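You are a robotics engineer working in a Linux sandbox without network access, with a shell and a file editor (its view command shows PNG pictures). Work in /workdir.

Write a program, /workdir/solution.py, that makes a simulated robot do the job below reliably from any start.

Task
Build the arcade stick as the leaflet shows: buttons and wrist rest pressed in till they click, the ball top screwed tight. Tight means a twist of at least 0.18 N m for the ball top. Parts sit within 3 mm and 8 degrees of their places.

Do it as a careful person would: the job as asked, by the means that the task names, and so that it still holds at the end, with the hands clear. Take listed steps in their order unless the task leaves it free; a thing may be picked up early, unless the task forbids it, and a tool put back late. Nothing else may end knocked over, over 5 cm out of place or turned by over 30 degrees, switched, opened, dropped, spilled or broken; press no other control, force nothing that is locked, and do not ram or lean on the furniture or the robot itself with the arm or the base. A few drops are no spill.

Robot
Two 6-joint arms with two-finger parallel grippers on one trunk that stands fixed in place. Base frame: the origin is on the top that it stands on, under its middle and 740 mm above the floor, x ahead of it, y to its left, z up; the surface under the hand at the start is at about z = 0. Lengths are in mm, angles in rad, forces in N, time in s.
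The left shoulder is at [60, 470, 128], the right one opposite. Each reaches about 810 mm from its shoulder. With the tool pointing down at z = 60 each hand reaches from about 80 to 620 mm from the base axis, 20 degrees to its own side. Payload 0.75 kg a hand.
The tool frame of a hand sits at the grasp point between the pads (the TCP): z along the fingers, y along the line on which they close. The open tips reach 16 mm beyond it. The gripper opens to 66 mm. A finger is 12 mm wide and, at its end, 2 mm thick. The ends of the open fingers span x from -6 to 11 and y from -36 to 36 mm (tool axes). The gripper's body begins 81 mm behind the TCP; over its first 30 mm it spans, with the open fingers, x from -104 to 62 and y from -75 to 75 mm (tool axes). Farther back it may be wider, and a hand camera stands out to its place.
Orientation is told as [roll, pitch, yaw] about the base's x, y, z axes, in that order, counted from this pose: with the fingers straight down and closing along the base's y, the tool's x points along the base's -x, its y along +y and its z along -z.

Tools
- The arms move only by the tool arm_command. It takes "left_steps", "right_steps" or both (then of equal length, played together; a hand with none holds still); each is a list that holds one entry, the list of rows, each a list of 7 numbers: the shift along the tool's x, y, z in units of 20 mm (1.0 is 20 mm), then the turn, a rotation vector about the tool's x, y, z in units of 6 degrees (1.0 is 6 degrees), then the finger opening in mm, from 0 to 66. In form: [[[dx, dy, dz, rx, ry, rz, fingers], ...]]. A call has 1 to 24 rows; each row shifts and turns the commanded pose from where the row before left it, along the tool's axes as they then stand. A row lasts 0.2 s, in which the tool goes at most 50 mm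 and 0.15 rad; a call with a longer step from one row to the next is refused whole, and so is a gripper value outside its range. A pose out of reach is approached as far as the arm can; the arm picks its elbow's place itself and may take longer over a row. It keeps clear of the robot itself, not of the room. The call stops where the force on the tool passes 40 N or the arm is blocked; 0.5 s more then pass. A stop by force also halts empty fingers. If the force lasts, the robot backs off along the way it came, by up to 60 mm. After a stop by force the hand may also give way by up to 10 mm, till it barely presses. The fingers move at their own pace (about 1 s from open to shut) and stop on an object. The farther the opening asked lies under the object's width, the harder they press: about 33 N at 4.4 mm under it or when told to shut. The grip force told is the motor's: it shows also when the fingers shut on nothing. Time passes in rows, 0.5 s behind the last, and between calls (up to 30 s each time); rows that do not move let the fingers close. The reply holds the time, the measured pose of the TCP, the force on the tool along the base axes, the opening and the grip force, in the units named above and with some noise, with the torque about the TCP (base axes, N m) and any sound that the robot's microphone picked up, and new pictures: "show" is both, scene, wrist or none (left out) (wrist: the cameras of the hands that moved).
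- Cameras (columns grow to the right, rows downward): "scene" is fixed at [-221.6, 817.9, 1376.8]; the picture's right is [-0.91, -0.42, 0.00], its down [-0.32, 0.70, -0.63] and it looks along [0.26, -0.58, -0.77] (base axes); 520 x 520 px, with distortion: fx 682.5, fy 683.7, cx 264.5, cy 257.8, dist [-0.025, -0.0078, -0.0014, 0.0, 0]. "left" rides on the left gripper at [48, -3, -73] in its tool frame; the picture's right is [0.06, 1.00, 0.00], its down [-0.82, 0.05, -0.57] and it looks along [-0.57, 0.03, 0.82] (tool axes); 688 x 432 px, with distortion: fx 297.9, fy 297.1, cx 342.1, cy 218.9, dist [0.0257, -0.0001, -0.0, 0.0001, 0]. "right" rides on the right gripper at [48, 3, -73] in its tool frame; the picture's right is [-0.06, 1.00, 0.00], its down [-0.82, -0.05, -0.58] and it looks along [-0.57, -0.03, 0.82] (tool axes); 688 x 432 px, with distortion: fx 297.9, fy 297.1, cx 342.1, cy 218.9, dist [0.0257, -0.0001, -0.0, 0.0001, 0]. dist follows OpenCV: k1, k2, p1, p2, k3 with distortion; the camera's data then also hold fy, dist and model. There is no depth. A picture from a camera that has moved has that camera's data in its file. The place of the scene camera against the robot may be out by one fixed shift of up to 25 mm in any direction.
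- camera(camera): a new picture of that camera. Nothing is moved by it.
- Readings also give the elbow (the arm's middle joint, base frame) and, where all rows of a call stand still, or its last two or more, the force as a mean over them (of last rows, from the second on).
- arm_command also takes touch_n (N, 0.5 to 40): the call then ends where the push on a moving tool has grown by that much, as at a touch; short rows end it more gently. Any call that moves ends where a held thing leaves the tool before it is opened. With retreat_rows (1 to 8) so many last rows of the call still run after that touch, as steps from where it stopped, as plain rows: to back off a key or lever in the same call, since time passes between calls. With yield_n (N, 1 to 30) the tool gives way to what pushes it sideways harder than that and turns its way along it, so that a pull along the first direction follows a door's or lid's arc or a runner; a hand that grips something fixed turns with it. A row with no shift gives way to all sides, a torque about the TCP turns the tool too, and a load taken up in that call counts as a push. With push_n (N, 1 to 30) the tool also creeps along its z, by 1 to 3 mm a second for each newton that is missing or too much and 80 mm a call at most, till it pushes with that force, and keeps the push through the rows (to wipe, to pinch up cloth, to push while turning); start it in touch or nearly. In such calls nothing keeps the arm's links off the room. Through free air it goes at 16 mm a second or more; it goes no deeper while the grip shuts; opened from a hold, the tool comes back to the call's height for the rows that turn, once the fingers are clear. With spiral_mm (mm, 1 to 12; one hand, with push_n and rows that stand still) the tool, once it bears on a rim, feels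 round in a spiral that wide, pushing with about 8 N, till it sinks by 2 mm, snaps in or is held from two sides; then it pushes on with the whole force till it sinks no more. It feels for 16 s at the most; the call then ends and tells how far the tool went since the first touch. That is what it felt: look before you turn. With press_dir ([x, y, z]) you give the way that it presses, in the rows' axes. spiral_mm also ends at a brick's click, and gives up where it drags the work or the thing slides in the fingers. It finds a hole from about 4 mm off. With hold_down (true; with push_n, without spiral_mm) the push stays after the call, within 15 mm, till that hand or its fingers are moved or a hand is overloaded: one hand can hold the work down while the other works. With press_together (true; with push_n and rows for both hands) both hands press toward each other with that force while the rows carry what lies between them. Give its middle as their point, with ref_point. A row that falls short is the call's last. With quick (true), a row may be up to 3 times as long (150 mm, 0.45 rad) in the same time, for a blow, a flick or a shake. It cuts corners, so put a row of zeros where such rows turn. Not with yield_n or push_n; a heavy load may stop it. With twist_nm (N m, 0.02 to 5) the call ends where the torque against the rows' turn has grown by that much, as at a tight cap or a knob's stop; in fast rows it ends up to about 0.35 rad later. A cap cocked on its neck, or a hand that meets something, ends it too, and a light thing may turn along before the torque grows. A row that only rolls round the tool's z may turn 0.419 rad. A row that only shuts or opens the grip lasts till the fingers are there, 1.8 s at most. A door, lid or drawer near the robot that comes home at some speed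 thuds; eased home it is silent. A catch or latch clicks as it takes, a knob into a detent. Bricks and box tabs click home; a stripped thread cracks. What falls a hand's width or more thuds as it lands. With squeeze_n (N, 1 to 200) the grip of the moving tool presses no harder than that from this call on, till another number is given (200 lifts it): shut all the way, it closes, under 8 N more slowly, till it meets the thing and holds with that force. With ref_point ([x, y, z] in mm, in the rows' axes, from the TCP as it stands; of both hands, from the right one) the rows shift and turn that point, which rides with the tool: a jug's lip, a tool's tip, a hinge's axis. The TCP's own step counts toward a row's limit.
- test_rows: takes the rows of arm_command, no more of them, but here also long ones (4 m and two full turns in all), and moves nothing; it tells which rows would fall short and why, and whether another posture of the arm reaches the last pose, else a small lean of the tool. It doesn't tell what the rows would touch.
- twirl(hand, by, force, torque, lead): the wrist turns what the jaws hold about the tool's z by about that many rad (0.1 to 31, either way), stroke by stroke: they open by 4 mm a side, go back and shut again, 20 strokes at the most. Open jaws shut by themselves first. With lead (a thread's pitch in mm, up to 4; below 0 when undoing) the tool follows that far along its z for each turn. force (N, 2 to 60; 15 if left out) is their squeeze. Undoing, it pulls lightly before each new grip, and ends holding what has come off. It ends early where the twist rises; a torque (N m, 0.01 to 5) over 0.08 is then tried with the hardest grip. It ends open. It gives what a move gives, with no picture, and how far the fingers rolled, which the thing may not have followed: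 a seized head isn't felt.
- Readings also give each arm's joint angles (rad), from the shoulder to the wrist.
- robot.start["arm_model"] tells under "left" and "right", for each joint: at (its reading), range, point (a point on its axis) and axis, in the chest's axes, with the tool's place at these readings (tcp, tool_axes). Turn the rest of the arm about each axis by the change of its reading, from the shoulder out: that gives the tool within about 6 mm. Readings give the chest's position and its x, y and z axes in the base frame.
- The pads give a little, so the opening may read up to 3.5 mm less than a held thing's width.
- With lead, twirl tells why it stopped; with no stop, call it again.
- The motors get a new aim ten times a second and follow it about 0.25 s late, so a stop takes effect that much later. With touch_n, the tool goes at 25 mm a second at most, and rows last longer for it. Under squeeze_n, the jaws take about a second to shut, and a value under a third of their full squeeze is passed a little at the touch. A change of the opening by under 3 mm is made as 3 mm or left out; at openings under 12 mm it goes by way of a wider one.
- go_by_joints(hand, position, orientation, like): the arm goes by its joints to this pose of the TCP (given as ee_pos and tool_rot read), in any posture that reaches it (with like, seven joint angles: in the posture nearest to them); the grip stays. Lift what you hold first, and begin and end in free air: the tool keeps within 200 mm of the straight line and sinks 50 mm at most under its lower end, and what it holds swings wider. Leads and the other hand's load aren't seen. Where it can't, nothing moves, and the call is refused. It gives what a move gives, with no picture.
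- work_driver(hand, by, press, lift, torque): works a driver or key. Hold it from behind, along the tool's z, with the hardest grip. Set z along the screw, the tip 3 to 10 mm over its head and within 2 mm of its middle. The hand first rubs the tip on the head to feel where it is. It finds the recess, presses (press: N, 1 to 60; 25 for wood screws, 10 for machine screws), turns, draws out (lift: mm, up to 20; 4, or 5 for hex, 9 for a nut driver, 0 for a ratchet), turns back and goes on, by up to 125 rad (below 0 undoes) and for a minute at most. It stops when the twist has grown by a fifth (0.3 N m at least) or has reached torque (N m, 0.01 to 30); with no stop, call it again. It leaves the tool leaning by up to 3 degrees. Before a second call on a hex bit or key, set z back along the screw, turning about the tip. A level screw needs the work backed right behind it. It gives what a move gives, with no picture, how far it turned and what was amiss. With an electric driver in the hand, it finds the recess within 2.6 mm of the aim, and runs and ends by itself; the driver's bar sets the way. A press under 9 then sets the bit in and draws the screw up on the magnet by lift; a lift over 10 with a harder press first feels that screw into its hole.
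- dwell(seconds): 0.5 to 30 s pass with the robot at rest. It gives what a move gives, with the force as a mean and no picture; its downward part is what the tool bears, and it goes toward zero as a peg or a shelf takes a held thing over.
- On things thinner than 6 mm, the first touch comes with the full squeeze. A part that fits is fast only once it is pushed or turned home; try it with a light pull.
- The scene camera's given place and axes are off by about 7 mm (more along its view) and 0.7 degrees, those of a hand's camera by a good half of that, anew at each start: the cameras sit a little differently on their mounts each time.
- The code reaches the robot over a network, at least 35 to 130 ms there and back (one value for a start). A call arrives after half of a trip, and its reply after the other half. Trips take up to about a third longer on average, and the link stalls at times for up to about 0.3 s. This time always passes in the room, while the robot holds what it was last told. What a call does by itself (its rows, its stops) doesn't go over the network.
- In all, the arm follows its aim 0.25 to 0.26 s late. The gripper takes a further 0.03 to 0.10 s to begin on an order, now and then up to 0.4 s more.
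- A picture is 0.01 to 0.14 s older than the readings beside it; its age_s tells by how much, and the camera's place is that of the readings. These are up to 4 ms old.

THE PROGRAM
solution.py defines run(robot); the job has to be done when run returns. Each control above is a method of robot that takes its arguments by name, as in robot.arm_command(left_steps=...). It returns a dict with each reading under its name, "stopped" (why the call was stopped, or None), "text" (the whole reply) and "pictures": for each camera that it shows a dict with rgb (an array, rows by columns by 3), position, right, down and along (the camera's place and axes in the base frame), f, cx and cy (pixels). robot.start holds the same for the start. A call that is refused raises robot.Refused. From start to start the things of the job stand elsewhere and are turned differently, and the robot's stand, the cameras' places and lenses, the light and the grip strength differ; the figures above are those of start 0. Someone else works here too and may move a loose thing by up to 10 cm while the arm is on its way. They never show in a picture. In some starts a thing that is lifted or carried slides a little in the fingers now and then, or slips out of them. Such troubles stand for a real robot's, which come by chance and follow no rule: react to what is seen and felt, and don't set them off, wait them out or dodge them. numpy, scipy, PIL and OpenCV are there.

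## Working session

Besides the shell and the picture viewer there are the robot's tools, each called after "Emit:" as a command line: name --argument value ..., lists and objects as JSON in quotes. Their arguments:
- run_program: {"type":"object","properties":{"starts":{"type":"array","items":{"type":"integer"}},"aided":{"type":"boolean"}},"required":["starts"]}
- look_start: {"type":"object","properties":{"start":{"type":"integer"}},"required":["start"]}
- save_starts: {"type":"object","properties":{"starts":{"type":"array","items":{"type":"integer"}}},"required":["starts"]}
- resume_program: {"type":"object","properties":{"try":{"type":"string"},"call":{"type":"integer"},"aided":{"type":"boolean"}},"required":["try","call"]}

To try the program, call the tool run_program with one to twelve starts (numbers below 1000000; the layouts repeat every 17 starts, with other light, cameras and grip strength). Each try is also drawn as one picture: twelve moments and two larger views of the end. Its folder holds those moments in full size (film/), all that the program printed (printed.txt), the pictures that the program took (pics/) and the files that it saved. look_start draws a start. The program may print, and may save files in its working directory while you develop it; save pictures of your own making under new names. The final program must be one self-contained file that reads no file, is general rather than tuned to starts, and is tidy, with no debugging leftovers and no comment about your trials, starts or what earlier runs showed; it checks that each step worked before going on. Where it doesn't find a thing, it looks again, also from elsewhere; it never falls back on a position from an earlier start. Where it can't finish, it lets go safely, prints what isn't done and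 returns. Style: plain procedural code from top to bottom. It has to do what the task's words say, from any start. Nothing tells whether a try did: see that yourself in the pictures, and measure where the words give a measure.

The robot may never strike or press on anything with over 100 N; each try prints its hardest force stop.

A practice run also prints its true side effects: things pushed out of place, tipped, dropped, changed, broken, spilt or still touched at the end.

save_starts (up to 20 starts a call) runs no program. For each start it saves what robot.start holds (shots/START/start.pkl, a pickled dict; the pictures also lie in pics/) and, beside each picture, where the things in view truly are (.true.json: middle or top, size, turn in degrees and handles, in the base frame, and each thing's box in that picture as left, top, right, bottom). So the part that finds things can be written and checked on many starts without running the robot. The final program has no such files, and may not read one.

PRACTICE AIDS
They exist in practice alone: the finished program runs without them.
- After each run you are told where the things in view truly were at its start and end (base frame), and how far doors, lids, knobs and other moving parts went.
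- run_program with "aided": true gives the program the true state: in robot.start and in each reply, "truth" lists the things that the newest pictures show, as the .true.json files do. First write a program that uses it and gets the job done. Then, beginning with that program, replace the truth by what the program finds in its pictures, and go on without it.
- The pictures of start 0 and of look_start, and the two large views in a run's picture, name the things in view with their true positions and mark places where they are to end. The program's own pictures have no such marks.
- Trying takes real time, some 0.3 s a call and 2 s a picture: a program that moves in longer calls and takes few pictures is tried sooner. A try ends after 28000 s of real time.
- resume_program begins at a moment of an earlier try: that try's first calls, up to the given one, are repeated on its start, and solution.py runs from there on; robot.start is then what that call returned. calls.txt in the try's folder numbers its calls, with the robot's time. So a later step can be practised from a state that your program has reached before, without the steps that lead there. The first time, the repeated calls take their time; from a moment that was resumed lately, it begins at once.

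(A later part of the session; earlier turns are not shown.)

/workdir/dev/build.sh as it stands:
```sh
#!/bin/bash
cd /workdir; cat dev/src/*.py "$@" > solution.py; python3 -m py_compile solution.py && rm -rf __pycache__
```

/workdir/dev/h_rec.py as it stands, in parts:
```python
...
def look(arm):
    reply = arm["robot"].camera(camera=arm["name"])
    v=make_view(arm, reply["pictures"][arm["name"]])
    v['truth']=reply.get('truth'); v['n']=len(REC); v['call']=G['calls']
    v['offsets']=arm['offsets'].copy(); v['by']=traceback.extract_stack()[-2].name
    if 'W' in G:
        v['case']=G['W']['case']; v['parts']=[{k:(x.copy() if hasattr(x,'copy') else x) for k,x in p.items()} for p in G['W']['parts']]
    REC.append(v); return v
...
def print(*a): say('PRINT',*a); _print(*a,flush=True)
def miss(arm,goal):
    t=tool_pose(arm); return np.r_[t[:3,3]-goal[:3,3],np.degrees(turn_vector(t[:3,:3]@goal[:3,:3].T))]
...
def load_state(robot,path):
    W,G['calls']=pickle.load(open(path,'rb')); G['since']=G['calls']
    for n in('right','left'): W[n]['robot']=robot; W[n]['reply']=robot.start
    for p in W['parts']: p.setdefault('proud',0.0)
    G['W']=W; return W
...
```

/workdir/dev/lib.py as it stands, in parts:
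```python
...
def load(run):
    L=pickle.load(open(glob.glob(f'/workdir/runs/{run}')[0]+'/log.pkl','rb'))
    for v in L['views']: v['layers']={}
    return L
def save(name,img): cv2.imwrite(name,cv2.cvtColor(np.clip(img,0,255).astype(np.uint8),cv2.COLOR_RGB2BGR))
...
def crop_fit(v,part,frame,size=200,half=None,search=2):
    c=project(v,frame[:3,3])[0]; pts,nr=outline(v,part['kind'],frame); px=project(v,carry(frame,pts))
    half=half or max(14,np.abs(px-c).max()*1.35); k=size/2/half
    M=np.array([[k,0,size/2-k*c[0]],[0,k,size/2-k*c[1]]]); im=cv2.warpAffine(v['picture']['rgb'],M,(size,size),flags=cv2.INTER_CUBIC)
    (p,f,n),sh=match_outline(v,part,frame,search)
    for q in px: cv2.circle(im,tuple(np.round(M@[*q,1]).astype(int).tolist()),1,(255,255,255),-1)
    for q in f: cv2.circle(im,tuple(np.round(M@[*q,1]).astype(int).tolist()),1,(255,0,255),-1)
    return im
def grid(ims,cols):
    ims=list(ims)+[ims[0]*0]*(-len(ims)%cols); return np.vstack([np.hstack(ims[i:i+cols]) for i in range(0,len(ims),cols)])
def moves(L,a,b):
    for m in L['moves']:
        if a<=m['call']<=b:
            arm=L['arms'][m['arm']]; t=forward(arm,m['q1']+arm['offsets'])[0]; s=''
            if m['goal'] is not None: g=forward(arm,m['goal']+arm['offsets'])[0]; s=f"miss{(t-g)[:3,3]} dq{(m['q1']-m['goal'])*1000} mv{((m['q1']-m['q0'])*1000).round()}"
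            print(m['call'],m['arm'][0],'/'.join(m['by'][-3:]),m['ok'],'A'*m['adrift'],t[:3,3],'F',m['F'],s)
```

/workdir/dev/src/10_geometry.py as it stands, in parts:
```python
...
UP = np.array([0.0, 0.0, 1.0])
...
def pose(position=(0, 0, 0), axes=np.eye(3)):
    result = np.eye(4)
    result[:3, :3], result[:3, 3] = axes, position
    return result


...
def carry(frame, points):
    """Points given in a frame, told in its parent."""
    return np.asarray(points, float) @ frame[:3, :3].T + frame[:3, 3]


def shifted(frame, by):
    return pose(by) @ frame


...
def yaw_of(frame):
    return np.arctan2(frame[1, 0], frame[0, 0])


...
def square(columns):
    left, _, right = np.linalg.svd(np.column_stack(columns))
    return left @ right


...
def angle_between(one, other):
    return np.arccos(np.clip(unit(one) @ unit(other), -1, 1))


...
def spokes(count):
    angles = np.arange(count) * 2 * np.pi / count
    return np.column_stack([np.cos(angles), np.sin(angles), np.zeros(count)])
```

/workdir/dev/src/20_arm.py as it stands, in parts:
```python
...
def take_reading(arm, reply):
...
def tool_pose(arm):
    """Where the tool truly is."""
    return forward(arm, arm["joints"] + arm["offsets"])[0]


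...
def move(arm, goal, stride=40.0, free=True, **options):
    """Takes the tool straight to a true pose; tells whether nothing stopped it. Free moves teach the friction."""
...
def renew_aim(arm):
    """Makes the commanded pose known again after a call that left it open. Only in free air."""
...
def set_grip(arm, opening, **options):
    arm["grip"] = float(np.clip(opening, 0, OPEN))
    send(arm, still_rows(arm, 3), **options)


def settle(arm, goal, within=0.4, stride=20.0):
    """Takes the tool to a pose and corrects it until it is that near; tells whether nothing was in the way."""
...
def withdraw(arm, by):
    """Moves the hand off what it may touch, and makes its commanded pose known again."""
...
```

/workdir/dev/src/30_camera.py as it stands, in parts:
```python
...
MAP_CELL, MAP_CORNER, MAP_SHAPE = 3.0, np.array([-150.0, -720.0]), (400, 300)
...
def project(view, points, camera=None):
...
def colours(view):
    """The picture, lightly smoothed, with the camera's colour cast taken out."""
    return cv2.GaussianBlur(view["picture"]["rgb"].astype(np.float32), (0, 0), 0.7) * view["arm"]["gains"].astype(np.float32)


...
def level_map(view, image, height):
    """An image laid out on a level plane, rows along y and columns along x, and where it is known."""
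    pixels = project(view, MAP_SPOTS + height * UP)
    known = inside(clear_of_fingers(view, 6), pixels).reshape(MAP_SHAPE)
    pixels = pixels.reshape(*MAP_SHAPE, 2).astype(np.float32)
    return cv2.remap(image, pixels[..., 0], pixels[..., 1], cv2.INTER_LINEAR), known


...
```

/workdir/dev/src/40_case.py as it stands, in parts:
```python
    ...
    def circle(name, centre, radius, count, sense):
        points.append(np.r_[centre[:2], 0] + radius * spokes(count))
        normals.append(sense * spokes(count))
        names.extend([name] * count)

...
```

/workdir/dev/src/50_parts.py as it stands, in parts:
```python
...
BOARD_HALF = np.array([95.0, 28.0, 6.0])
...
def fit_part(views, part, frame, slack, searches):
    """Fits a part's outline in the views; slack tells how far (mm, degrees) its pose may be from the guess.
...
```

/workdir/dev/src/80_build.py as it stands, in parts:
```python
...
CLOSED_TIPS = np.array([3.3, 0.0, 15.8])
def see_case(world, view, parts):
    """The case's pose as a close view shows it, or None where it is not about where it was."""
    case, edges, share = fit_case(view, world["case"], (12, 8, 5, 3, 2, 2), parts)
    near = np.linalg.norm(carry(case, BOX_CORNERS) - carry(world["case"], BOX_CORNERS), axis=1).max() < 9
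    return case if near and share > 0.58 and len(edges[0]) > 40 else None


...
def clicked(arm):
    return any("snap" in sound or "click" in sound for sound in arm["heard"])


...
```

View /tmp/a.png

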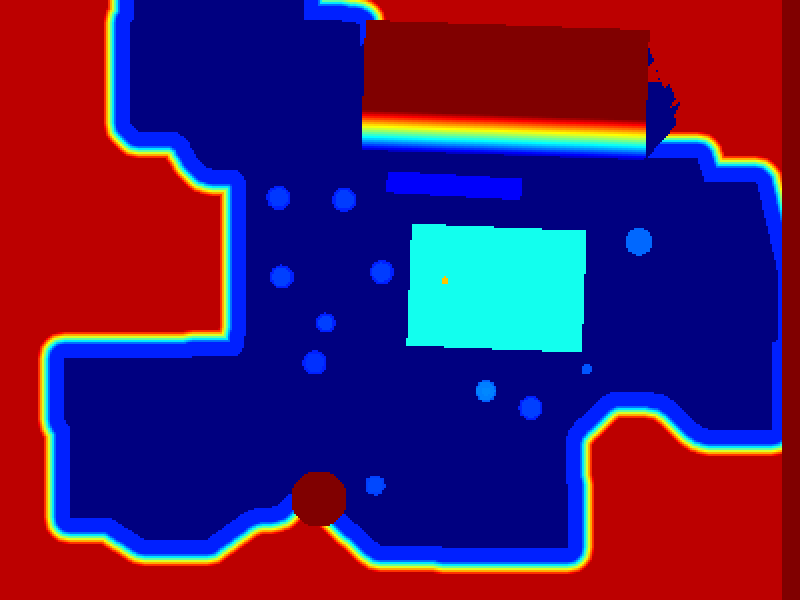

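View /workdir/runs/031_start106/film.png

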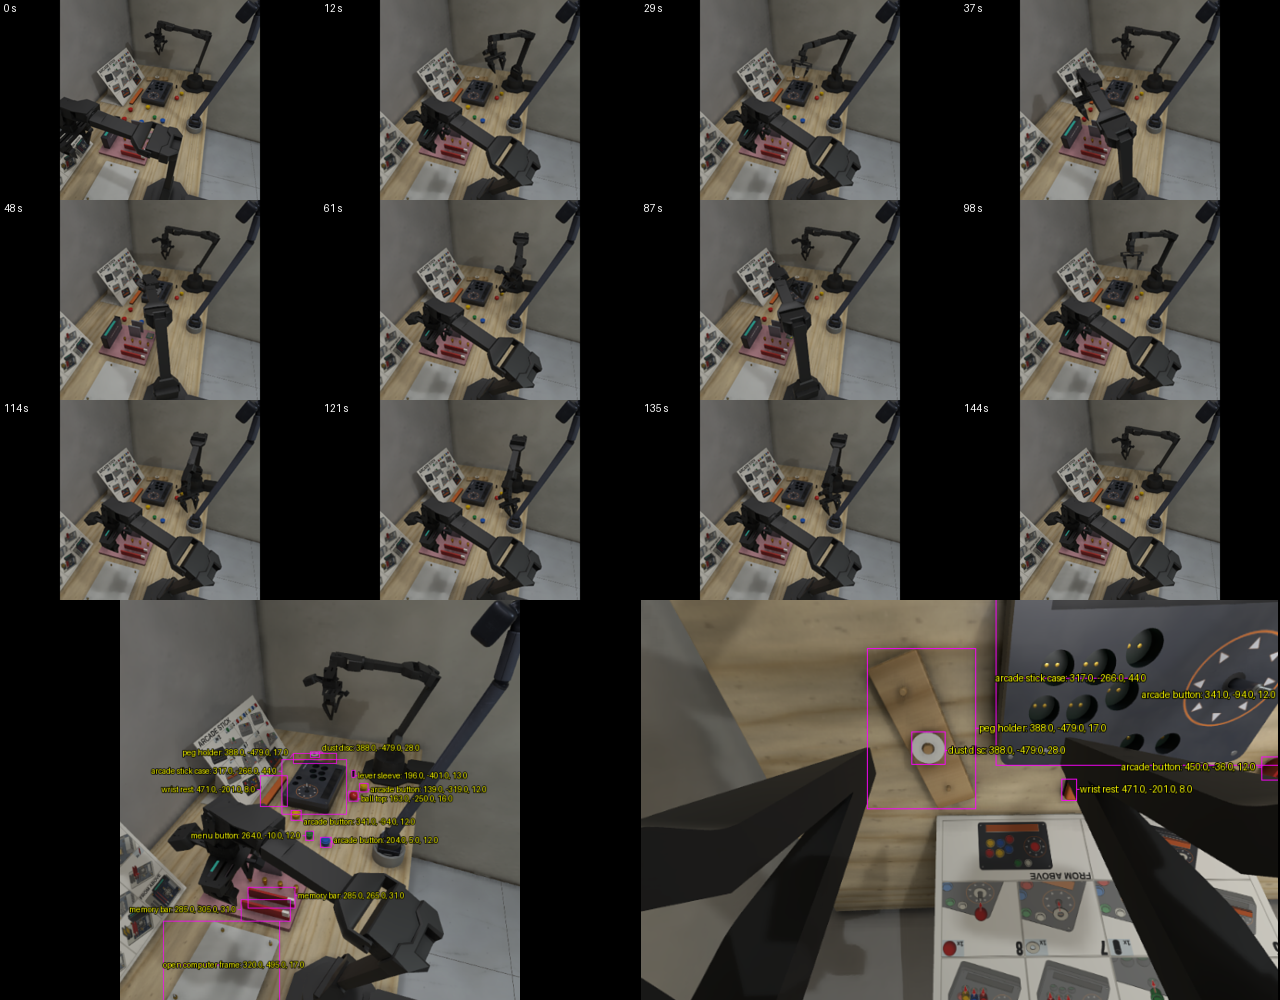

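```bash
cd /workdir; cat > /tmp/t.py <<'E'
exec(open('dev/lib.py').read())
L=load('031_start106')
p=L['start']['pictures']['scene']
cam=pose(p['position'],square([p['right'],p['down'],p['along']]))
v=dict(picture=p,camera=cam)
im=cv2.resize(p['rgb'],None,fx=2.5,fy=2.5,interpolation=cv2.INTER_CUBIC)
im=np.clip(im*1.5,0,255).astype(np.uint8)
for z,r in((0,42),(40,42),(100,20),(200,20),(300,20),(400,20),(500,20),(600,20)):
    for q in project(v,r*spokes(16)+z*UP): cv2.circle(im,(int(q[0]*2.5),int(q[1]*2.5)),1,(255,0,0),-1)
save('/tmp/a.png',im[:1000,600:])
print(L['board'])
for r in ['031_start102','031_start103','031_start107','031_start108','031_start111']:
    M=load(r); print(r,M['board'][:3,3],np.degrees(yaw_of(M['board'])),[(t['centre'],t['yaw']) for v in M['views'][:16] for t in v['truth'] or [] if 'peg' in t['name']][:1])
E
python3 /tmp/t.py
```

```text
[[   0.9   -0.3    0.   384. ]
 [   0.3    0.9    0.  -474. ]
 [   0.     0.     1.     6. ]
 [   0.     0.     0.     1. ]]
031_start102 [ 228. -402.    6.] 174.0 [([227.0, -411.0, 17.0], -95.0)]
031_start103 [ 297. -387.    6.] 25.999999999999996 [([294.0, -390.0, 17.0], -62.0)]
031_start107 [ 291. -378.    6.] 0.0 [([291.0, -387.0, 17.0], -93.0)]
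031_start108 [ 261. -396.    6.] 18.0 [([262.0, -394.0, 17.0], -73.0)]
031_start111 [ 198. -339.    6.] 176.0 [([201.0, -343.0, 17.0], -94.0)]
```

View /tmp/a.png

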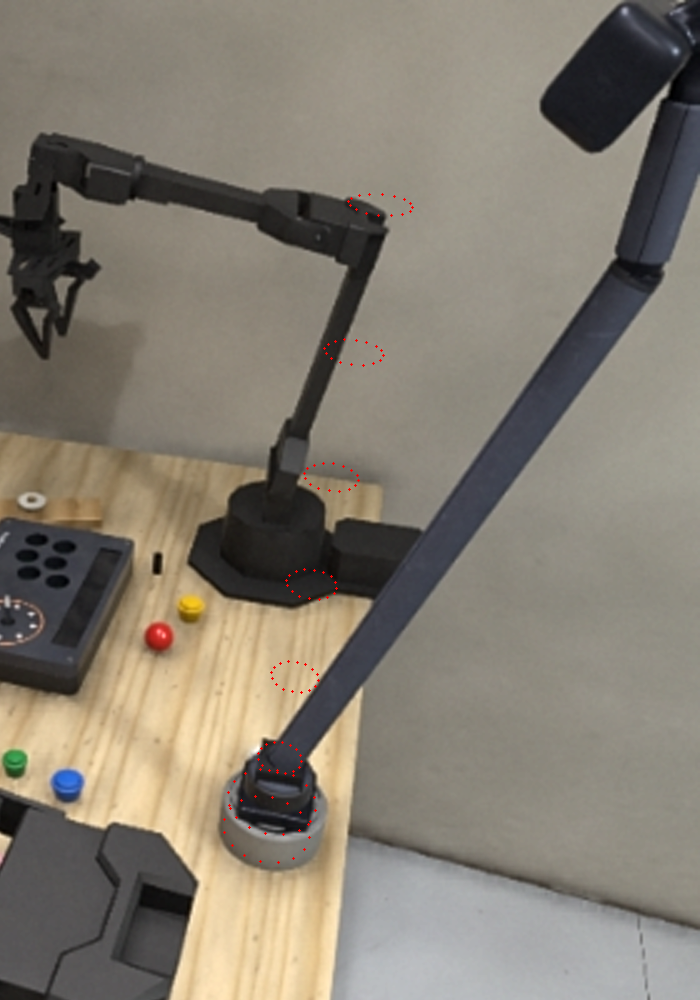

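```bash
cd /workdir; cat > /tmp/t.py <<'E'
exec(open('dev/lib.py').read())
import glob
for r in sorted(glob.glob('runs/02[4-9]_*/state0.pkl')+glob.glob('runs/03*/state0.pkl')):
    W,c=pickle.load(open(r,'rb')); M=load(r.split('/')[1])
    print(r,W['board'][:3,3],round(np.degrees(yaw_of(W['board']))),[(t['centre'],t['yaw']) for v in M['views'][:16] for t in v['truth'] or [] if 'peg' in t['name']][:1], W['parts'][10]['frame'][:3,3] if W['parts'][10]['frame'] is not None else None)
L=load('031_start106')
views=L['views'][:17]
tint, known = np.zeros((2, *MAP_SHAPE), np.float32)
for view in views:
    image, clear = level_map(view, colours(view), 2 * BOARD_HALF[2])
    red, green, blue = image.transpose(2, 0, 1) + 2
    clear &= (blue < 0.73 * red) & (blue > 0.35 * red) & (green > 0.74 * red) & (green > 50)
    tint, known = tint + clear * (red - green) / (red + green), known + clear
tint /= known + 1e-3
e=np.clip(tint - np.median(tint[known > 0]), 0, 0.035)
cv2.imwrite('/tmp/a.png',cv2.resize((e/0.035*255).T[::-1,::-1],None,fx=2,fy=2,interpolation=cv2.INTER_NEAREST))
E
python3 /tmp/t.py
```

```text
runs/024_start2/state0.pkl [ 321. -354.    6.] 0 [([324.0, -351.0, 17.0], -91.0)] [ 321.9 -354.5   28. ]
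runs/024_start7/state0.pkl [ 312. -354.    6.] 166 [([308.0, -358.0, 17.0], -106.0)] [ 310.2 -355.7   28.8]
runs/028_start5/state0.pkl [ 291. -378.    6.] 0 [([291.0, -387.0, 17.0], -93.0)] [ 292.5 -381.6   28.9]
runs/028_start8/state0.pkl [ 309. -330.    6.] 10 [([307.0, -327.0, 17.0], -81.0)] [ 310.4 -331.9   28.8]
runs/031_start102/state0.pkl [ 228. -402.    6.] 174 [([227.0, -411.0, 17.0], -95.0)] [ 228.7 -409.3   28.4]
runs/031_start103/state0.pkl [ 297. -387.    6.] 26 [([294.0, -390.0, 17.0], -62.0)] [ 297.6 -392.3   28.7]
runs/031_start106/state0.pkl [492. 384.   6.] 80 [([388.0, -479.0, 17.0], -72.0)] [ 386.  -480.5   28.2]
runs/031_start107/state0.pkl [ 291. -378.    6.] 0 [([291.0, -387.0, 17.0], -93.0)] [ 291.9 -382.3   28.8]
runs/031_start108/state0.pkl [ 261. -396.    6.] 18 [([262.0, -394.0, 17.0], -73.0)] [ 262.7 -397.2   28.6]
runs/031_start111/state0.pkl [ 198. -339.    6.] 176 [([201.0, -343.0, 17.0], -94.0)] [ 198.4 -339.7   28.5][ WARN:0@0.808] global loadsave.cpp:1063 imwrite_ Unsupported depth image for selected encoder is fallbacked to CV_8U.
```

View /tmp/a.png

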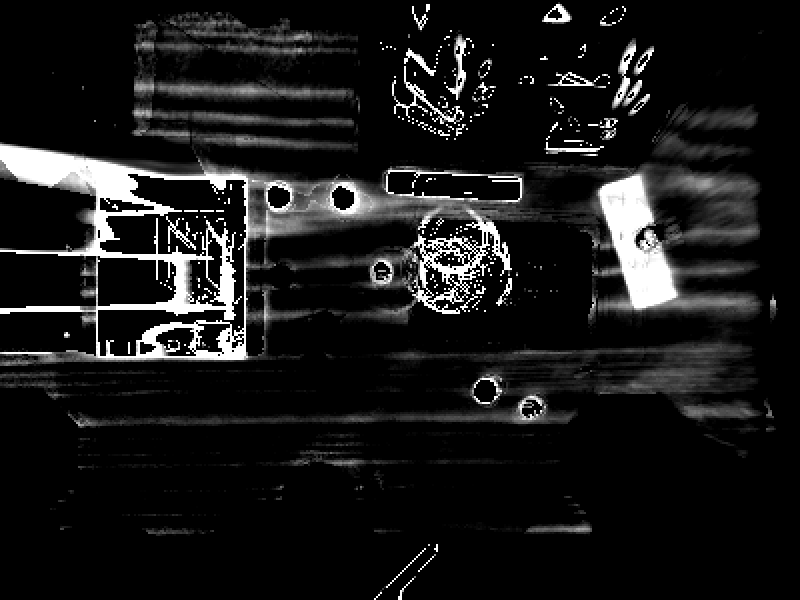

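```bash
cd /workdir; grep -n "== 9" -A32 runs/031_start108/printed.txt | cut -c1-190; echo; grep -n "== 4" -A42 runs/031_start103/printed.txt | cut -c1-230
```

```text
127:== 9 sleeve call 371 t545 [ 210.  -376.1   13. ]z[0.0, 0.0, 1.0]
128- 371/v45 plan_grasp right [  0.   0. -60.] 33.00
129- 373/v45 travel FAILED right [ 191.5 -344.    75. ]z[0.0, 0.0, -1.0]
130- 374/v45 travel FAILED right [ 201.5 -361.4   75. ]z[0.0, 0.0, -1.0]
131- 377/v46 look_closely [ 209.6 -375.5   13.2]z[0.0, 0.0, 1.0]
132- 385/v46 pick True w12.0 [ 3.2  0.  17.3]z[0.0, -0.01, -1.0]
133-   ! 386 arm_command stopped in row 2 (right hand): the held thing left the tool; the commanded pose is now the measured one
134- 388/v46 travel FAILED right [319.6 -77.8 132.7]z[0.01, -0.01, -1.0]
135-The sleeve slipped out of the fingers.
136- 392/v48 follow_case False
137- 392/v48 search [ 225.4 -384.1    6.8]z[-0.41, 0.91, 0.0]
138- 392/v48 plan_grasp None
139- 396/v50 follow_case False
140- 396/v50 search [ 225.  -385.5    6.9]z[-0.4, 0.91, 0.0]
141- 396/v50 plan_grasp None
142- 400/v52 follow_case False
143- 400/v52 search [ 225.1 -385.3    7. ]z[-0.38, 0.92, 0.0]
144- 400/v52 plan_grasp None
145- 404/v54 follow_case False
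146- 404/v54 search [ 224.8 -385.4    6.9]z[-0.39, 0.92, 0.0]
147- 404/v54 plan_grasp None
148- 408/v56 follow_case False
149- 408/v56 search [ 225.1 -385.6    6.9]z[-0.38, 0.92, 0.0]
150- 408/v56 plan_grasp None
151- 412/v58 follow_case False
152- 412/v58 search [ 224.8 -385.6    6.9]z[-0.41, 0.91, 0.0]
153- 412/v58 plan_grasp None
154- 416/v60 follow_case False
155- 416/v60 search [ 225.1 -385.3    6.9]z[-0.4, 0.91, 0.0]
156- 416/v60 plan_grasp None
157- 420/v62 follow_case False
158- 420/v62 search [ 225.  -385.4    6.9]z[-0.39, 0.92, 0.0]
159- 420/v62 plan_grasp None

65:== 4 red arcade button call 226 t341 [372.  111.8  11.9]z[0.0, 0.0, 1.0]
66- 226/v32 plan_grasp right [  0. -26.  60.] 53.00
67- 230/v33 look_closely [375.2 112.   12.7]z[0.0, 0.0, 1.0]
68- 239/v33 pick True w31.4 [ 5.7  0.  13.1]z[-0.44, 0.0, -0.9]
69- 243/v34 measure_hold [ 4.1 -0.1 14.4]z[-0.43, 0.0, -0.9]
70- 243/v34 see_case [-0.2  0.2 -0.1] [ 0.  -0.2 -0.2]
71- 254/v34 lower False [ 0.1  1.  14.   0.4  0.3 -0.2] F[-2.2 -1.5 10.4]
72-   ! 255 arm_command stopped in row 2 (right hand): it sank and bears again, or is held from two sides; the commanded pose is now the measured one
73- 255/v34 feel_for_seat [ 302.6 -246.9   68.5] F[-0.7 -2.4  9.1] w31.4 the right tool went since the first touch: [0.1, 3.0, -6.2] stopped in row 2 (right hand): it sank and bears again, or is held from two sides; the commanded 
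74- 258/v34 insert True
75- 260/v35 see_case [-0.1  0.2 -0.3] [ 0.  -0.3 -0.2]
76- 260/v35 is_seated False
77- 262/v36 see_case [-0.6  0.  -0.4] [-0.  -0.2 -0. ]
78- 262/v36 is_seated False
79- 264/v37 see_case [-0.3 -0.   0.3] [ 0.3 -0.1  0. ]
80- 264/v37 is_seated False
81- 266/v38 see_case [-0.4  0.1  0.2] [ 0.3 -0.2 -0.1]
82- 266/v38 is_seated False
83- 266/v38 make_fast False
84- 270/v40 follow_case True
85- 270/v40 search [ 303.4 -246.    47.4]z[0.0, 0.0, 1.0]
86- 273/v41 see_case [-0.3  0.2  0.1] [ 0.1 -0.3  0. ]
87- 273/v41 is_seated False
88- 275/v42 see_case [-0.4  0.1  0.5] [ 0.3 -0.2 -0. ]
89- 275/v42 is_seated False
90- 277/v43 see_case [-0.3 -0.1  0.2] [ 0.2 -0.2  0. ]
91- 277/v43 is_seated False
92- 277/v43 make_fast False
93- 281/v45 follow_case True
94- 281/v45 search [ 303.4 -246.1   47.5]z[0.0, 0.0, 1.0]
95- 284/v46 see_case [-0.6 -0.1 -0.2] [ 0.  -0.3  0. ]
96- 284/v46 is_seated False
97- 286/v47 see_case [-0.4 -0.   0.2] [ 0.2 -0.1 -0. ]
98- 286/v47 is_seated False
99- 288/v48 see_case [-0.7  0.1  0.5] [ 0.3 -0.2 -0. ]
100- 288/v48 is_seated False
101- 288/v48 make_fast False
102- 292/v50 follow_case True
103- 292/v50 search [ 303.3 -246.    47.4]z[0.0, 0.0, 1.0]
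104- 295/v51 see_case [-0.4  0.1 -0.1] [ 0.1 -0.3 -0. ]
105- 295/v51 is_seated False
106- 297/v52 see_case [-0.   0.1  0.4] [ 0.3 -0.1 -0.2]
107- 297/v52 is_seated False
```

```bash
cd /workdir; cat > /tmp/t.py <<'E'
exec(open('dev/lib.py').read())
L=load('031_start108')
moves(L,368,388)
for v in L['views'][44:49]:
    print(v['n'],v['call'],[(t['name'],t['centre']) for t in v['truth'] if 'peg' in t['name'] or 'sleeve' in t['name'] or 'case' in t['name']])
E
python3 /tmp/t.py; sed -n 370,378p runs/031_start108/calls.txt | cut -c1-200; tail -22 runs/031_start108/printed.txt | cut -c1-250
```

```text
368 r g/press/move True  [ 245.5 -156.4   79. ] F [-3.9 -6.6 20.9] miss[-0.2 -0.2  8. ] dq[ -0.9  -9.6 -16.8   2.4  33.   -1.4] mv[ 1. -1.  2. -1. -2.  1.]
369 r g/press/move True  [ 245.5 -156.5   78.9] F [-5.1 -8.4 22.2] miss[-0.2 -0.2  9.5] dq[ -0.3 -13.1 -17.6   1.1  35.4  -0.1] mv[ 1. -1.  2. -1. -3.  1.]
370 r g/press/move True  [ 245.1 -156.9   78.2] F [ -6.2 -10.2  25.1] miss[-0.7 -0.6 10.4] dq[  0.1 -16.3 -16.7   1.   37.7   0.4] mv[ 0. -1.  3. -0. -3.  1.]
371 r press/withdraw/move True  [ 244.7 -157.2  114.4] F [-0.5  0.6 -3.1] miss[-0.4 -0.3  1.2] dq[ 0.9 -1.  -2.9 -0.9  6.9  1.5] mv[  1. -49. -67.  -1. 119.   2.]
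372 r g/travel/move True  [ 210.4 -325.3   91.9] F [2.6 3.2 0.2] miss[1.5 2.1 1.9] dq[  0.1   5.1 -11.1   2.6   4.7  -5.3] mv[-272. -478.  585.    0. -123. 2371.]
373 r travel/withdraw/move True  [ 211.3 -325.1  102.4] F [ 0.4  0.4 -2.1] miss[0.9 0.2 1.5] dq[-0.7  5.4 -9.5 -1.8 10.9 -0.6] mv[ -1. -11. -30.  -2.  48.  -0.]
374 r g/travel/move True  [ 207.9 -355.8   77.5] F [ 2.3  1.1 -0.7] miss[0.  0.6 2.5] dq[ 2.4 -4.6 -6.2  0.2 10.   2.7] mv[-106.  -42.  125.   -0.  -89. -101.]
375 r g/travel/move True  [ 216.5 -349.6   78.7] F [-1.8 -1.1 -0.7] miss[2.2 1.4 1.2] dq[ -1.3   8.  -10.5   0.    3.4  -2.1] mv[ -1.  39. -33.   0.  -5.  -2.]
376 r g/travel/move True  [ 212.7 -377.5   76.5] F [ 1.4  1.5 -0.6] miss[1.2 1.1 1.5] dq[ 0.2  2.8 -7.8  1.9  4.7 -1.5] mv[-113.  -70.   58.    2.   11. -114.]
378 r g/pick/move True  [ 211.7 -378.3   71.6] F [ 0.9 -0.3  2.1] miss[ 0.5 -0.1  1.4] dq[-4.7  1.2 -6.2  2.7  8.7 -4.9] mv[ -1.   9.  13.   1. -18.   0.]
379 r g/pick/move True  [ 211.4 -376.7   37.6] F [-0.6  0.4  1.7] miss[0.2 1.4 0.5] dq[ 7.   6.1 -6.7 -1.   5.7 11.7] mv[  12.   98.   67.   -4. -163.   16.]
380 r pick/settle/move True  [ 211.9 -376.5   31. ] F [-1.1 -0.8  6.7] miss[0.8 1.6 0.8] dq[ 5.5  2.  -5.2 -0.   1.9  1.8] mv[ -1.  19.  14.   1. -40. -10.]
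381 r pick/settle/move True  [ 211.8 -376.6   31. ] F [1.  2.1 9.8] miss[0.7 1.5 0.8] dq[ 3.2  1.4 -4.8  2.7  1.9 -2.4] mv[-2. -1.  0.  3.  0. -4.]
382 r pick/settle/move True  [ 211.8 -376.7   30.9] F [-1.2  1.9 12. ] miss[0.7 1.4 0.7] dq[ 2.7  0.8 -3.9  2.6  0.7 -0.8] mv[-0. -1.  1. -0. -1.  2.]
383 r pick/settle/move True  [ 211.8 -377.    30.8] F [-0.8  3.1 14.9] miss[0.7 1.1 0.6] dq[ 0.2 -0.9 -2.   3.8 -1.4 -1.1] mv[-2. -2.  2.  1. -2. -0.]
384 r g/pick/set_grip True  [ 209.1 -379.6   30.5] F [-5.3 -0.6 26.1] 
385 r pick/withdraw/move True  [ 210.5 -380.2   60.2] F [ 0.  -0.4 -3.5] miss[ 1.4 -0.6 -0.3] dq[-3.4  7.7 -4.2 -3.5  0.7 -3.5] mv[ -3. -83. -62.  -4. 150.  -3.]
386 r g/travel/move False  [ 217.4 -376.    88.3] F [-0.1  0.1 -3.6] miss[ 0.   0.1 -1.7] dq[ 0.9  3.4  3.8 -0.5 -7.3 -5.4] mv[  1. -33. -85.  -1. 118.  -5.]
387 r travel/withdraw/move True A [ 220.3 -374.3  101.7] F [ 0.2  0.6 -2.6] miss[2.9 1.7 4.4] dq[ -1.2   0.5 -16.4   0.9   9.7  -4.7] mv[ -1. -16. -38.   1.  48.  -5.]
44 345 [('arcade stick case', [305.0, -154.0, 44.0]), ('lever sleeve', [209.0, -374.0, 13.0])]
45 359 [('arcade stick case', [305.0, -154.0, 44.0]), ('lever sleeve', [209.0, -374.0, 13.0])]
46 377 [('arcade stick case', [305.0, -154.0, 44.0]), ('lever sleeve', [209.0, -374.0, 13.0]), ('peg holder', [262.0, -394.0, 17.0])]
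47 390 [('arcade stick case', [305.0, -154.0, 44.0]), ('lever sleeve', [223.0, -382.0, 21.0]), ('peg holder', [268.0, -393.0, 17.0])]
48 392 [('arcade stick case', [305.0, -154.0, 44.0]), ('lever sleeve', [223.0, -382.0, 21.0]), ('peg holder', [268.0, -393.0, 17.0])]
370 543.0 s arm_command
371 545.4 s arm_command
372 550.6 s arm_command
373 551.8 s arm_command
374 553.0 s arm_command
375 554.0 s arm_command
376 555.0 s arm_command
377 555.1 s camera
378 556.1 s arm_command
 416/v60 search [ 225.1 -385.3    6.9]z[-0.4, 0.91, 0.0]
 416/v60 plan_grasp None
 420/v62 follow_case False
 420/v62 search [ 225.  -385.4    6.9]z[-0.39, 0.92, 0.0]
 420/v62 plan_grasp None
 424/v64 follow_case False
 424/v64 search [ 224.9 -385.6    6.9]z[-0.4, 0.92, 0.0]
 424/v64 plan_grasp None
 428/v66 follow_case False
 428/v66 search [ 225.  -385.5    6.9]z[-0.39, 0.92, 0.0]
 428/v66 plan_grasp None
 432/v68 follow_case False
 432/v68 search [ 224.8 -385.3    6.9]z[-0.4, 0.92, 0.0]
 432/v68 plan_grasp None
 436/v70 follow_case False
 436/v70 search [ 224.9 -385.6    6.9]z[-0.41, 0.91, 0.0]
 436/v70 plan_grasp None
 440/v72 follow_case False
 440/v72 search [ 225.  -385.7    6.9]z[-0.4, 0.92, 0.0]
 440/v72 plan_grasp None
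Stopped: the sleeve could not be built in. Not built in: sleeve, dust disc, ball top.
end 446 660.4 338
```

```bash
cd /workdir; grep -n "== 7" -A14 runs/031_start107/printed.txt | cut -c1-200; cat > /tmp/t.py <<'E'
exec(open('dev/lib.py').read())
import glob
# tilt/hold and release stats of all button insertions
for r in sorted(glob.glob('runs/03*/printed.txt')+glob.glob('runs/028*/printed.txt')):
    L=open(r).read().split('\n'); 
    out=[]
    for l in L:
        if 'lower ' in l: out.append(l.split('lower ')[1])
    print(r); print('\n'.join(out[:12]))
E
python3 /tmp/t.py | cut -c1-100 | head -70
```

```text
104:== 7 yellow arcade button call 313 t455 [349.7  69.8  11.7]z[0.0, 0.0, 1.0]
105- 313/v41 plan_grasp right [  0. -17.  60.] 53.00
106- 315/v42 look_closely [344.9  67.2  11.5]z[0.0, 0.0, 1.0]
107- 320/v42 pick True w31.5 [ 6.5  0.  16.3]z[-0.3, -0.0, -0.95]
108- 324/v43 measure_hold [ 5.  -0.  18.6]z[-0.31, -0.0, -0.95]
109- 324/v43 see_case [ 0.   0.2 -0.2] [-0.2 -0.1 -0.1]
110- 337/v43 lower True [ 2.4  1.3 11.2 -0.1 -0.4  0.5] F[4.2 2.1 8.4]
111- 339/v43 insert True
112- 341/v44 see_case [-0.1  0.  -0.2] [-0.3 -0.1 -0.1]
113- 341/v44 is_seated False
114- 343/v45 see_case [ 0.2 -0.1 -0.2] [-0.4 -0.3 -0. ]
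115- 343/v45 is_seated False
116- 345/v46 see_case [-0.1 -0.1 -0.2] [-0.4 -0.2 -0.1]
117- 345/v46 is_seated False
118- 347/v47 see_case [ 0.3  0.2 -0.7] [-0.3  0.   0.1]
runs/028_start5/printed.txt
True [ 0.8  0.7 10.4  0.6  0.2 -0.4] F[0.7 2.8 2.4]
True [ 0.1  0.2 10.   0.  -0.2 -0.1] F[ 1.  -0.1  1.6]
True [-0.3  0.1  8.9  0.   0.1 -0.2] F[0.3 0.9 1.4]
True [-0.1 -0.3  8.5 -0.1  0.4 -0.1] F[-0.3 -1.5  0.3]
True [-0.2 -0.2 10.6  0.   0.  -0.2] F[-0.6  1.1  2. ]
True [ 0.  -0.   8.5 -0.1  0.1  0.1] F[-0.2  2.4  1.9]
True [ 0.2  0.5 10.3  0.  -0.1  0. ] F[0.1 1.  1.5]
True [ 0.6  0.4 12.8 -0.2 -0.2  0.4] F[1.4 1.6 1.8]
False [ 1.4  0.1  2.   0.2 -0.3  0.2] F[ 0.1 -0.6  5.7]
True [-0.1 -0.6  3.  -0.  -0.1  0. ] F[0.1 0.7 1.2]
True [ 0.5 -1.   7.3 -0.2  0.1  0.2] F[-1.6 -1.2  0.5]
runs/028_start8/printed.txt
True [ 0.9  0.8 10.6  0.2 -0.1  0.1] F[1.8 2.1 2.5]
True [ 1.6  1.1 10.6  0.2 -0.3 -0.3] F[3.4 2.9 3.7]
True [ 0.3  0.6 10.2  0.2  0.  -0.2] F[0.7 0.2 1.6]
True [-0.7 -0.3  8.2 -0.2  0.2  0.3] F[-1.2 -1.1  0.2]
True [-0.2 -0.4  9.5  0.   0.2 -0.1] F[1.  1.4 1.7]
True [ 0.5  0.5 10.7  0.3 -0.2 -0.1] F[0.  1.1 1.7]
True [-1.   0.3  9.2 -0.1  0.2 -0.1] F[-1.1  1.3  2. ]
True [ 0.1  0.6 10.7  0.1 -0.3  0.1] F[2.8 4.1 3.5]
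False [ 0.3  0.2  2.6  0.2 -0.2 -0. ] F[ 0.  -1.  11.9]
runs/030_start8/printed.txt
False [-0.3 -0.2  5.8  0.3 -0.1  0.1] F[-1.3  0.  14.7]
runs/031_start102/printed.txt
True [ 0.   0.3 10.   0.  -0.  -0. ] F[ 0.6 -0.3  2.4]
True [ 0.5  0.7 10.2  0.1  0.1 -0.1] F[1.8 1.1 2. ]
True [ 0.2  2.1 -1.2  0.4  0.1  0.2] F[-0.4  4.   1.1]
True [-0.1 -0.   9.8 -0.2  0.  -0.3] F[ 0.5 -0.2  1.1]
True [ 0.6  0.7 10.   0.3 -0.1  0.5] F[2.  2.2 3.1]
True [-0.1 -0.4  9.4 -0.3 -0.1  0. ] F[0.6 0.  1.1]
True [-0.1 -0.3  9.8 -0.2  0.  -0. ] F[-0.2 -1.6  0.9]
True [-0.4 -0.3  9.9 -0.  -0.   0. ] F[-0.2  0.   1.3]
True [-0.3  0.1 10.2 -0.  -0.1  0.4] F[0.1 0.4 1.5]
False [ 0.2  0.1  2.2  0.3 -0.   0.1] F[ 0.1  0.5 13.7]
True [ 0.1  0.   3.  -0.  -0.1 -0.1] F[0.6 1.8 2.5]
True [ 0.4  0.1  7.7 -0.1 -0.1 -0.1] F[1.1 0.8 1.9]
runs/031_start103/printed.txt
True [ 0.4  0.4 10.2  0.3 -0.2  0.2] F[1.9 2.5 2.5]
True [-0.1 -0.2 -0.6 -0.  -0.  -0. ] F[0.3 2.1 0.9]
True [-0.3 -0.3  9.7  0.1 -0.1 -0.1] F[-0.6 -0.2  0.4]
True [-0.  -1.3 -0.2 -0.1 -0.1  0.3] F[-0.2  4.6  0.7]
True [-0.2  0.1  9.8 -0.1  0.1 -0. ] F[1.4 0.4 1.9]
True [-0.1 -0.3 10.  -0.2  0.2 -0.1] F[1.4 0.7 0.9]
False [ 0.1  1.  14.   0.4  0.3 -0.2] F[-2.2 -1.5 10.4]
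True [-0.6 -0.7 -0.3 -0.1  0.2 -0. ] F[-0.5  0.3  1.1]
runs/031_start106/printed.txt

runs/031_start107/printed.txt
True [0.6 1.  9.5 0.  0.  0.2] F[2.3 3.  2.3]
True [-0.2 -0.  10.1 -0.   0.  -0.2] F[1.5 1.  2.7]
True [ 0.5 -0.9 -0.2 -0.2 -0.  -0.2] F[ 0.4 -1.7  0.8]
True [-0.2  0.  10.7  0.   0.   0.3] F[0.6 0.7 1.8]
True [ 0.2  0.2 10.4 -0.   0.2 -0.2] F[0.3 0.8 2. ]
True [ 0.3 -0.5  0.2  0.   0.1 -0. ] F[ 0.2 -0.8  3.1]
True [-0.   0.5  9.3 -0.1 -0.   0.2] F[0.9 0.9 1.2]
True [ 0.   0.3  9.6 -0.  -0.1 -0.3] F[-0.3  0.3  1.7]
True [ 1.   0.2 10.8  0.2 -0.1 -0. ] F[1.4 2.1 2.2]
True [ 2.4  1.3 11.2 -0.1 -0.4  0.5] F[4.2 2.1 8.4]
runs/031_start108/printed.txt
True [ 0.5  1.  10.8  0.   0.2  0.1] F[2.5 2.7 3.2]
False [ 1.   0.2 13.5  0.2 -0.3 -0.5] F[ 1.5 -0.7 10. ]
True [ 0.8  0.6 10.6  0.3 -0.3 -0. ] F[2.9 2.2 2.4]
True [-0.3 -0.3  9.   0.   0.1  0. ] F[0.2 1.6 1.7]
True [ 0.5  0.3 10.8 -0.  -0.1 -0.2] F[-1.2 -0.4  1.8]
True [ 0.3  0.   9.1 -0.  -0.1  0. ] F[ 0.7 -0.3  1.4]
True [ 0.1  0.6  9.3  0.  -0.  -0. ] F[1.  0.2 1.3]
True [-0.4 -0.   9.8  0.   0.1 -0.2] F[0.6 0.4 2.3]
True [-0.5  0.1  1.2  0.   0.   0.3] F[ 0.3  1.2 10.2]
runs/031_start111/printed.txt
```

```bash
cd /workdir; cat > /tmp/t.py <<'E'
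exec(open('dev/lib.py').read())
ims=[]
for r,i,ns in(('031_start107',7,(44,45,46,47)),('031_start103',4,(35,36,37,38))):
    L=load(r)
    for n in ns:
        v=L['views'][n]; part=v['parts'][i]; W=dict(case=v['case'],parts=v['parts'])
        case=see_case(W,v,[dict(o,built=True) if o is part else o for o in W['parts']]); v['blocks']=()
        for h in (0,8):
            seat=case@pose(part['seat']+h*UP)
            fr,((fit,shown),)=fit_part([v],part,seat,(3,3,1,0,0,0) if h==0 else (2,2,2,10,10,0),(6,4,2.5) if h==0 else (14,9,6,4,2.5))
            print(r,n,h,fit,shown,(fr-seat)[:3,3],np.degrees(angle_between(fr[:3,2],UP)).round(),fr[:3,2].round(2).tolist(),[(t['centre'],t['tilt']) for t in v['truth'] if 'button' in t['name'] and t['tilt']>5])
        ims.append(crop_fit(v,part,fr,250))
save('/tmp/a.png',grid(ims,4))
E
python3 /tmp/t.py
```

```text
031_start107 44 0 14 48 [0.3 0.4 0. ] 0.0 [-0.0, 0.0, 1.0] [([123.0, -201.0, 55.0], 16)]
031_start107 44 8 24 48 [-0.3  0.   1. ] 14.0 [-0.21, -0.13, 0.97] [([123.0, -201.0, 55.0], 16)]
031_start107 45 0 14 48 [ 1.4  0.5 -0. ] 1.0 [-0.01, 0.01, 1.0] [([123.0, -201.0, 55.0], 16)]
031_start107 45 8 39 48 [1.5 0.8 0.7] 9.0 [0.16, 0.04, 0.99] [([123.0, -201.0, 55.0], 16)]
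031_start107 46 0 13 48 [0.8 0.8 0. ] 0.0 [-0.0, 0.01, 1.0] [([123.0, -201.0, 55.0], 16)]
031_start107 46 8 20 48 [0.7 0.2 1.1] 6.0 [-0.07, -0.07, 1.0] [([123.0, -201.0, 55.0], 16)]
031_start107 47 0 19 48 [2.  2.6 0.2] 0.0 [0.0, 0.0, 1.0] [([123.0, -201.0, 55.0], 16)]
031_start107 47 8 45 48 [1.3 1.  0.8] 13.0 [0.21, 0.09, 0.97] [([123.0, -201.0, 55.0], 16)]
031_start103 35 0 10 48 [-0.1  0.3 -0. ] 0.0 [-0.0, -0.0, 1.0] [([299.0, -245.0, 55.0], 11)]
031_start103 35 8 21 48 [ 0.1 -0.1  0.7] 5.0 [-0.01, -0.09, 1.0] [([299.0, -245.0, 55.0], 11)]
031_start103 36 0 13 48 [0.1 1.5 0. ] 0.0 [-0.0, 0.0, 1.0] [([299.0, -245.0, 55.0], 11)]
031_start103 36 8 46 48 [0.  1.1 0.7] 8.0 [-0.04, 0.14, 0.99] [([299.0, -245.0, 55.0], 11)]
031_start103 37 0 24 48 [1.4 2.8 0.1] 0.0 [-0.0, -0.0, 1.0] [([299.0, -245.0, 55.0], 11)]
031_start103 37 8 48 48 [-0.   1.3  0.9] 9.0 [-0.03, 0.15, 0.99] [([299.0, -245.0, 55.0], 11)]
031_start103 38 0 15 48 [0.5 1.4 0. ] 0.0 [-0.0, -0.01, 1.0] [([299.0, -245.0, 55.0], 11)]
031_start103 38 8 46 48 [-0.1  1.2  0.8] 10.0 [-0.09, 0.16, 0.98] [([299.0, -245.0, 55.0], 11)]
```

View /tmp/a.png

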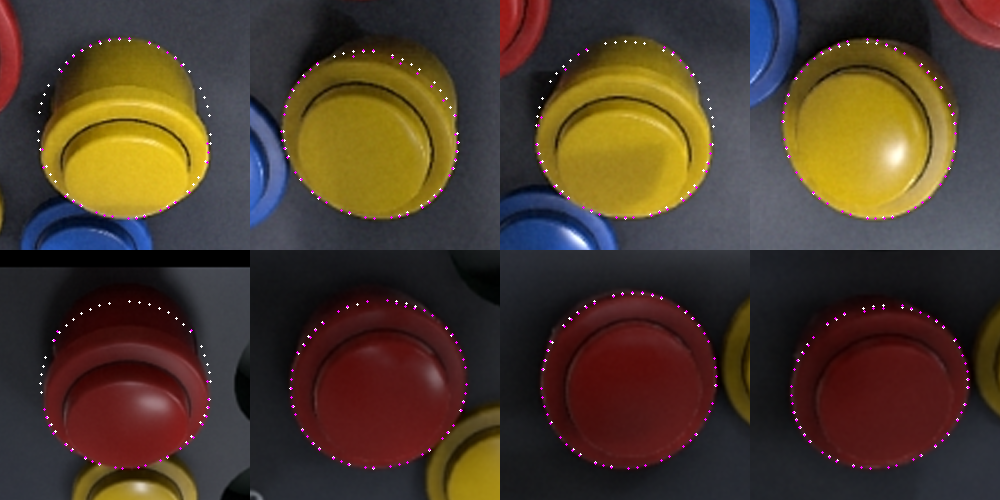

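```bash
cd /workdir; cat > dev/h_x.py <<'E'
def experiment(robot):
    y=robot.start['right_ee_pos'][0]<200
    W=load_state(robot,'/workdir/runs/031_start107/state7.pkl' if y else '/workdir/runs/031_start103/state4.pkl')
    part=W['parts'][7 if y else 4]; arm=W['right']; take_reading(arm,robot.start); renew_aim(arm); set_grip(arm,66); part['frame']=None
    v=look(arm); case=see_case(W,v,[dict(o,built=True) if o is part else o for o in W['parts']])
    spot=carry(case,part['seat']+12.2*UP); axes=tool_pose(arm)[:3,:3]; tool=pose(spot-axes@CLOSED_TIPS,axes)
    set_grip(arm,0); move(arm,shifted(tool,22*UP),10); settle(arm,shifted(tool,15*UP),0.8,4)
    for depth in np.arange(-12,20,1.6):
        ok=move(arm,shifted(tool,-depth*UP),2,False); print(round(depth,1),ok,miss(arm,tool),arm['force'],[(t['centre'],t['tilt']) for t in look(arm)['truth'] if np.linalg.norm(np.array(t['centre'])[:2]-spot[:2])<12])
        if clicked(arm) or not ok or arm['force'][2]>35: break
    withdraw(arm,35*UP); look(arm)
E
dev/build.sh dev/h_rec.py dev/h_x.py
```

```text
(no output)
```

Emit:
resume_program --try "031_start107" --call 339 --aided true

```text
start 107: the program ran to its end; ended at 504 s after 14 calls; force stops 0; side effects: none; picture: runs/032_start107/film.png
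truly, at the start (base frame, mm): arcade stick case middle [208.0, -194.0, 44.0], turned -170.0 degrees; lever sleeve middle [450.0, -146.0, 13.0], turned 126.0 degrees; dust disc middle [291.0, -387.0, 28.0], turned -93.0 degrees; arcade button middle [206.0, 116.0, 12.0], turned -7.0 degrees; arcade button middle [353.0, 62.0, 12.0], turned -24.0 degrees; arcade button middle [395.0, -206.0, 12.0], turned 156.0 degrees; arcade button middle [464.0, 90.0, 12.0], turned -9.0 degrees; arcade button middle [427.0, 173.0, 12.0], turned 15.0 degrees; arcade button middle [242.0, 21.0, 12.0], turned -110.0 degrees; menu button middle [306.0, 131.0, 12.0], turned -117.0 degrees; menu button middle [347.0, -49.0, 12.0], turned -121.0 degrees; wrist rest middle [487.0, -127.0, 8.0], turned -91.0 degrees; ball top middle [337.0, -478.0, 17.0], turned -13.0 degrees; peg holder middle [291.0, -387.0, 17.0], turned -93.0 degrees; solid state drive middle [325.0, 232.0, 54.0], turned -90.0 degrees; solid state drive middle [325.0, 275.0, 54.0], turned -90.0 degrees
truly, at the end (base frame, mm): arcade stick case middle [208.0, -194.0, 44.0], turned -170.0 degrees; lever sleeve middle [450.0, -146.0, 13.0], turned 126.0 degrees; dust disc middle [291.0, -387.0, 28.0], turned -93.0 degrees; arcade button middle [158.0, -195.0, 46.0], turned -47.0 degrees; arcade button middle [121.0, -202.0, 47.0], turned -45.0 degrees; arcade button middle [190.0, -175.0, 46.0], turned -140.0 degrees; arcade button middle [124.0, -240.0, 46.0], turned -39.0 degrees; arcade button middle [191.0, -214.0, 46.0], turned 107.0 degrees; arcade button middle [160.0, -233.0, 46.0], turned -126.0 degrees; menu button middle [264.0, -252.0, 46.0], turned -132.0 degrees; menu button middle [228.0, -259.0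, 46.0], turned -138.0 degrees; wrist rest middle [487.0, -127.0, 8.0], turned -91.0 degrees; ball top middle [337.0, -478.0, 17.0], turned -13.0 degrees; memory bar middle [285.0, 405.0, 31.0], turned -90.0 degrees; memory bar middle [285.0, 365.0, 31.0], turned -90.0 degrees; thumb nut middle [277.0, 318.0, 29.0], turned -90.0 degrees
-12.0 True [ 1.2  0.7 13.3  0.3 -0.   0.3] [-1.6 -1.5  6.5] [([123.0, -201.0, 55.0], 16)]
```

Emit:
resume_program --try "031_start103" --call 258 --aided true

```text
start 103: the program ran to its end; ended at 398 s after 12 calls; force stops 0; side effects: none; picture: runs/033_start103/film.png
truly, at the start (base frame, mm): arcade stick case middle [267.0, -155.0, 44.0], turned -89.0 degrees; lever sleeve middle [319.0, -327.0, 13.0], turned 133.0 degrees; dust disc middle [294.0, -390.0, 28.0], turned -62.0 degrees; arcade button middle [128.0, 25.0, 12.0], turned 14.0 degrees; arcade button middle [416.0, 53.0, 12.0], turned -150.0 degrees; arcade button middle [369.0, 115.0, 12.0], turned 174.0 degrees; arcade button middle [203.0, 22.0, 12.0], turned 77.0 degrees; arcade button middle [307.0, 172.0, 12.0], turned 129.0 degrees; arcade button middle [272.0, 44.0, 12.0], turned 30.0 degrees; menu button middle [148.0, 138.0, 12.0], turned -100.0 degrees; menu button middle [470.0, 142.0, 12.0], turned -42.0 degrees; wrist rest middle [439.0, -151.0, 8.0], turned -103.0 degrees; ball top middle [449.0, -297.0, 16.0], turned -145.0 degrees; peg holder middle [294.0, -390.0, 17.0], turned -62.0 degrees; solid state drive middle [325.0, 232.0, 54.0], turned -90.0 degrees; solid state drive middle [325.0, 275.0, 54.0], turned -90.0 degrees
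truly, at the end (base frame, mm): arcade stick case middle [267.0, -155.0, 44.0], turned -89.0 degrees; lever sleeve middle [319.0, -327.0, 13.0], turned 133.0 degrees; dust disc middle [294.0, -390.0, 28.0], turned -62.0 degrees; arcade button middle [128.0, 25.0, 12.0], turned 14.0 degrees; arcade button middle [416.0, 53.0, 12.0], turned -150.0 degrees; arcade button middle [299.0, -246.0, 47.0], turned -156.0 degrees; arcade button middle [203.0, 22.0, 12.0], turned 77.0 degrees; arcade button middle [284.0, -175.0, 46.0], turned -85.0 degrees; arcade button middle [298.0, -209.0, 46.0], turned 43.0 degrees; menu button middle [334.0, -110.0, 46.0], turned -131.0 degrees; menu button middle [334.0, -147.0, 46.0], turned 124.0 degrees; wrist rest middle [439.0, -151.0, 8.0], turned -103.0 degrees; ball top middle [449.0, -297.0, 16.0], turned -145.0 degrees; peg holder middle [294.0, -390.0, 17.0], turned -62.0 degrees; memory bar middle [285.0, 405.0, 31.0], turned -90.0 degrees; memory bar middle [285.0, 365.0, 31.0], turned -90.0 degrees
-12.0 True [ 0.9 -0.1 11.6  0.   0.  -0.2] [ 0.5 -0.6  1.4] [([299.0, -246.0, 47.0], 0)]
```

```bash
cd /workdir; cat > /tmp/t.py <<'E'
exec(open('dev/lib.py').read())
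L=load('031_start108')
ims=[]
for n in (46,47,48):
    v=L['views'][n]; c=project(v,[223,-382,21])[0]; k=4
    M=np.array([[k,0,200-k*c[0]],[0,k,200-k*c[1]]]); ims.append(cv2.warpAffine(v['picture']['rgb'],M,(400,400),flags=cv2.INTER_CUBIC))
    print([t for t in v['truth'] if 'sleeve' in t['name']])
save('/tmp/a.png',grid(ims,3))
E
python3 /tmp/t.py
```

```text
[{'name': 'lever sleeve', 'centre': [209.0, -374.0, 13.0], 'size': [13.0, 13.0, 27.0], 'yaw': -63.0, 'tilt': 0, 'foot_top_z': [0.0, 27.0]}]
[{'name': 'lever sleeve', 'centre': [223.0, -382.0, 21.0], 'size': [13.0, 13.0, 27.0], 'yaw': -151.0, 'tilt': 89, 'foot_top_z': [13.0, 30.0]}]
[{'name': 'lever sleeve', 'centre': [223.0, -382.0, 21.0], 'size': [13.0, 13.0, 27.0], 'yaw': -151.0, 'tilt': 89, 'foot_top_z': [13.0, 30.0]}]
```

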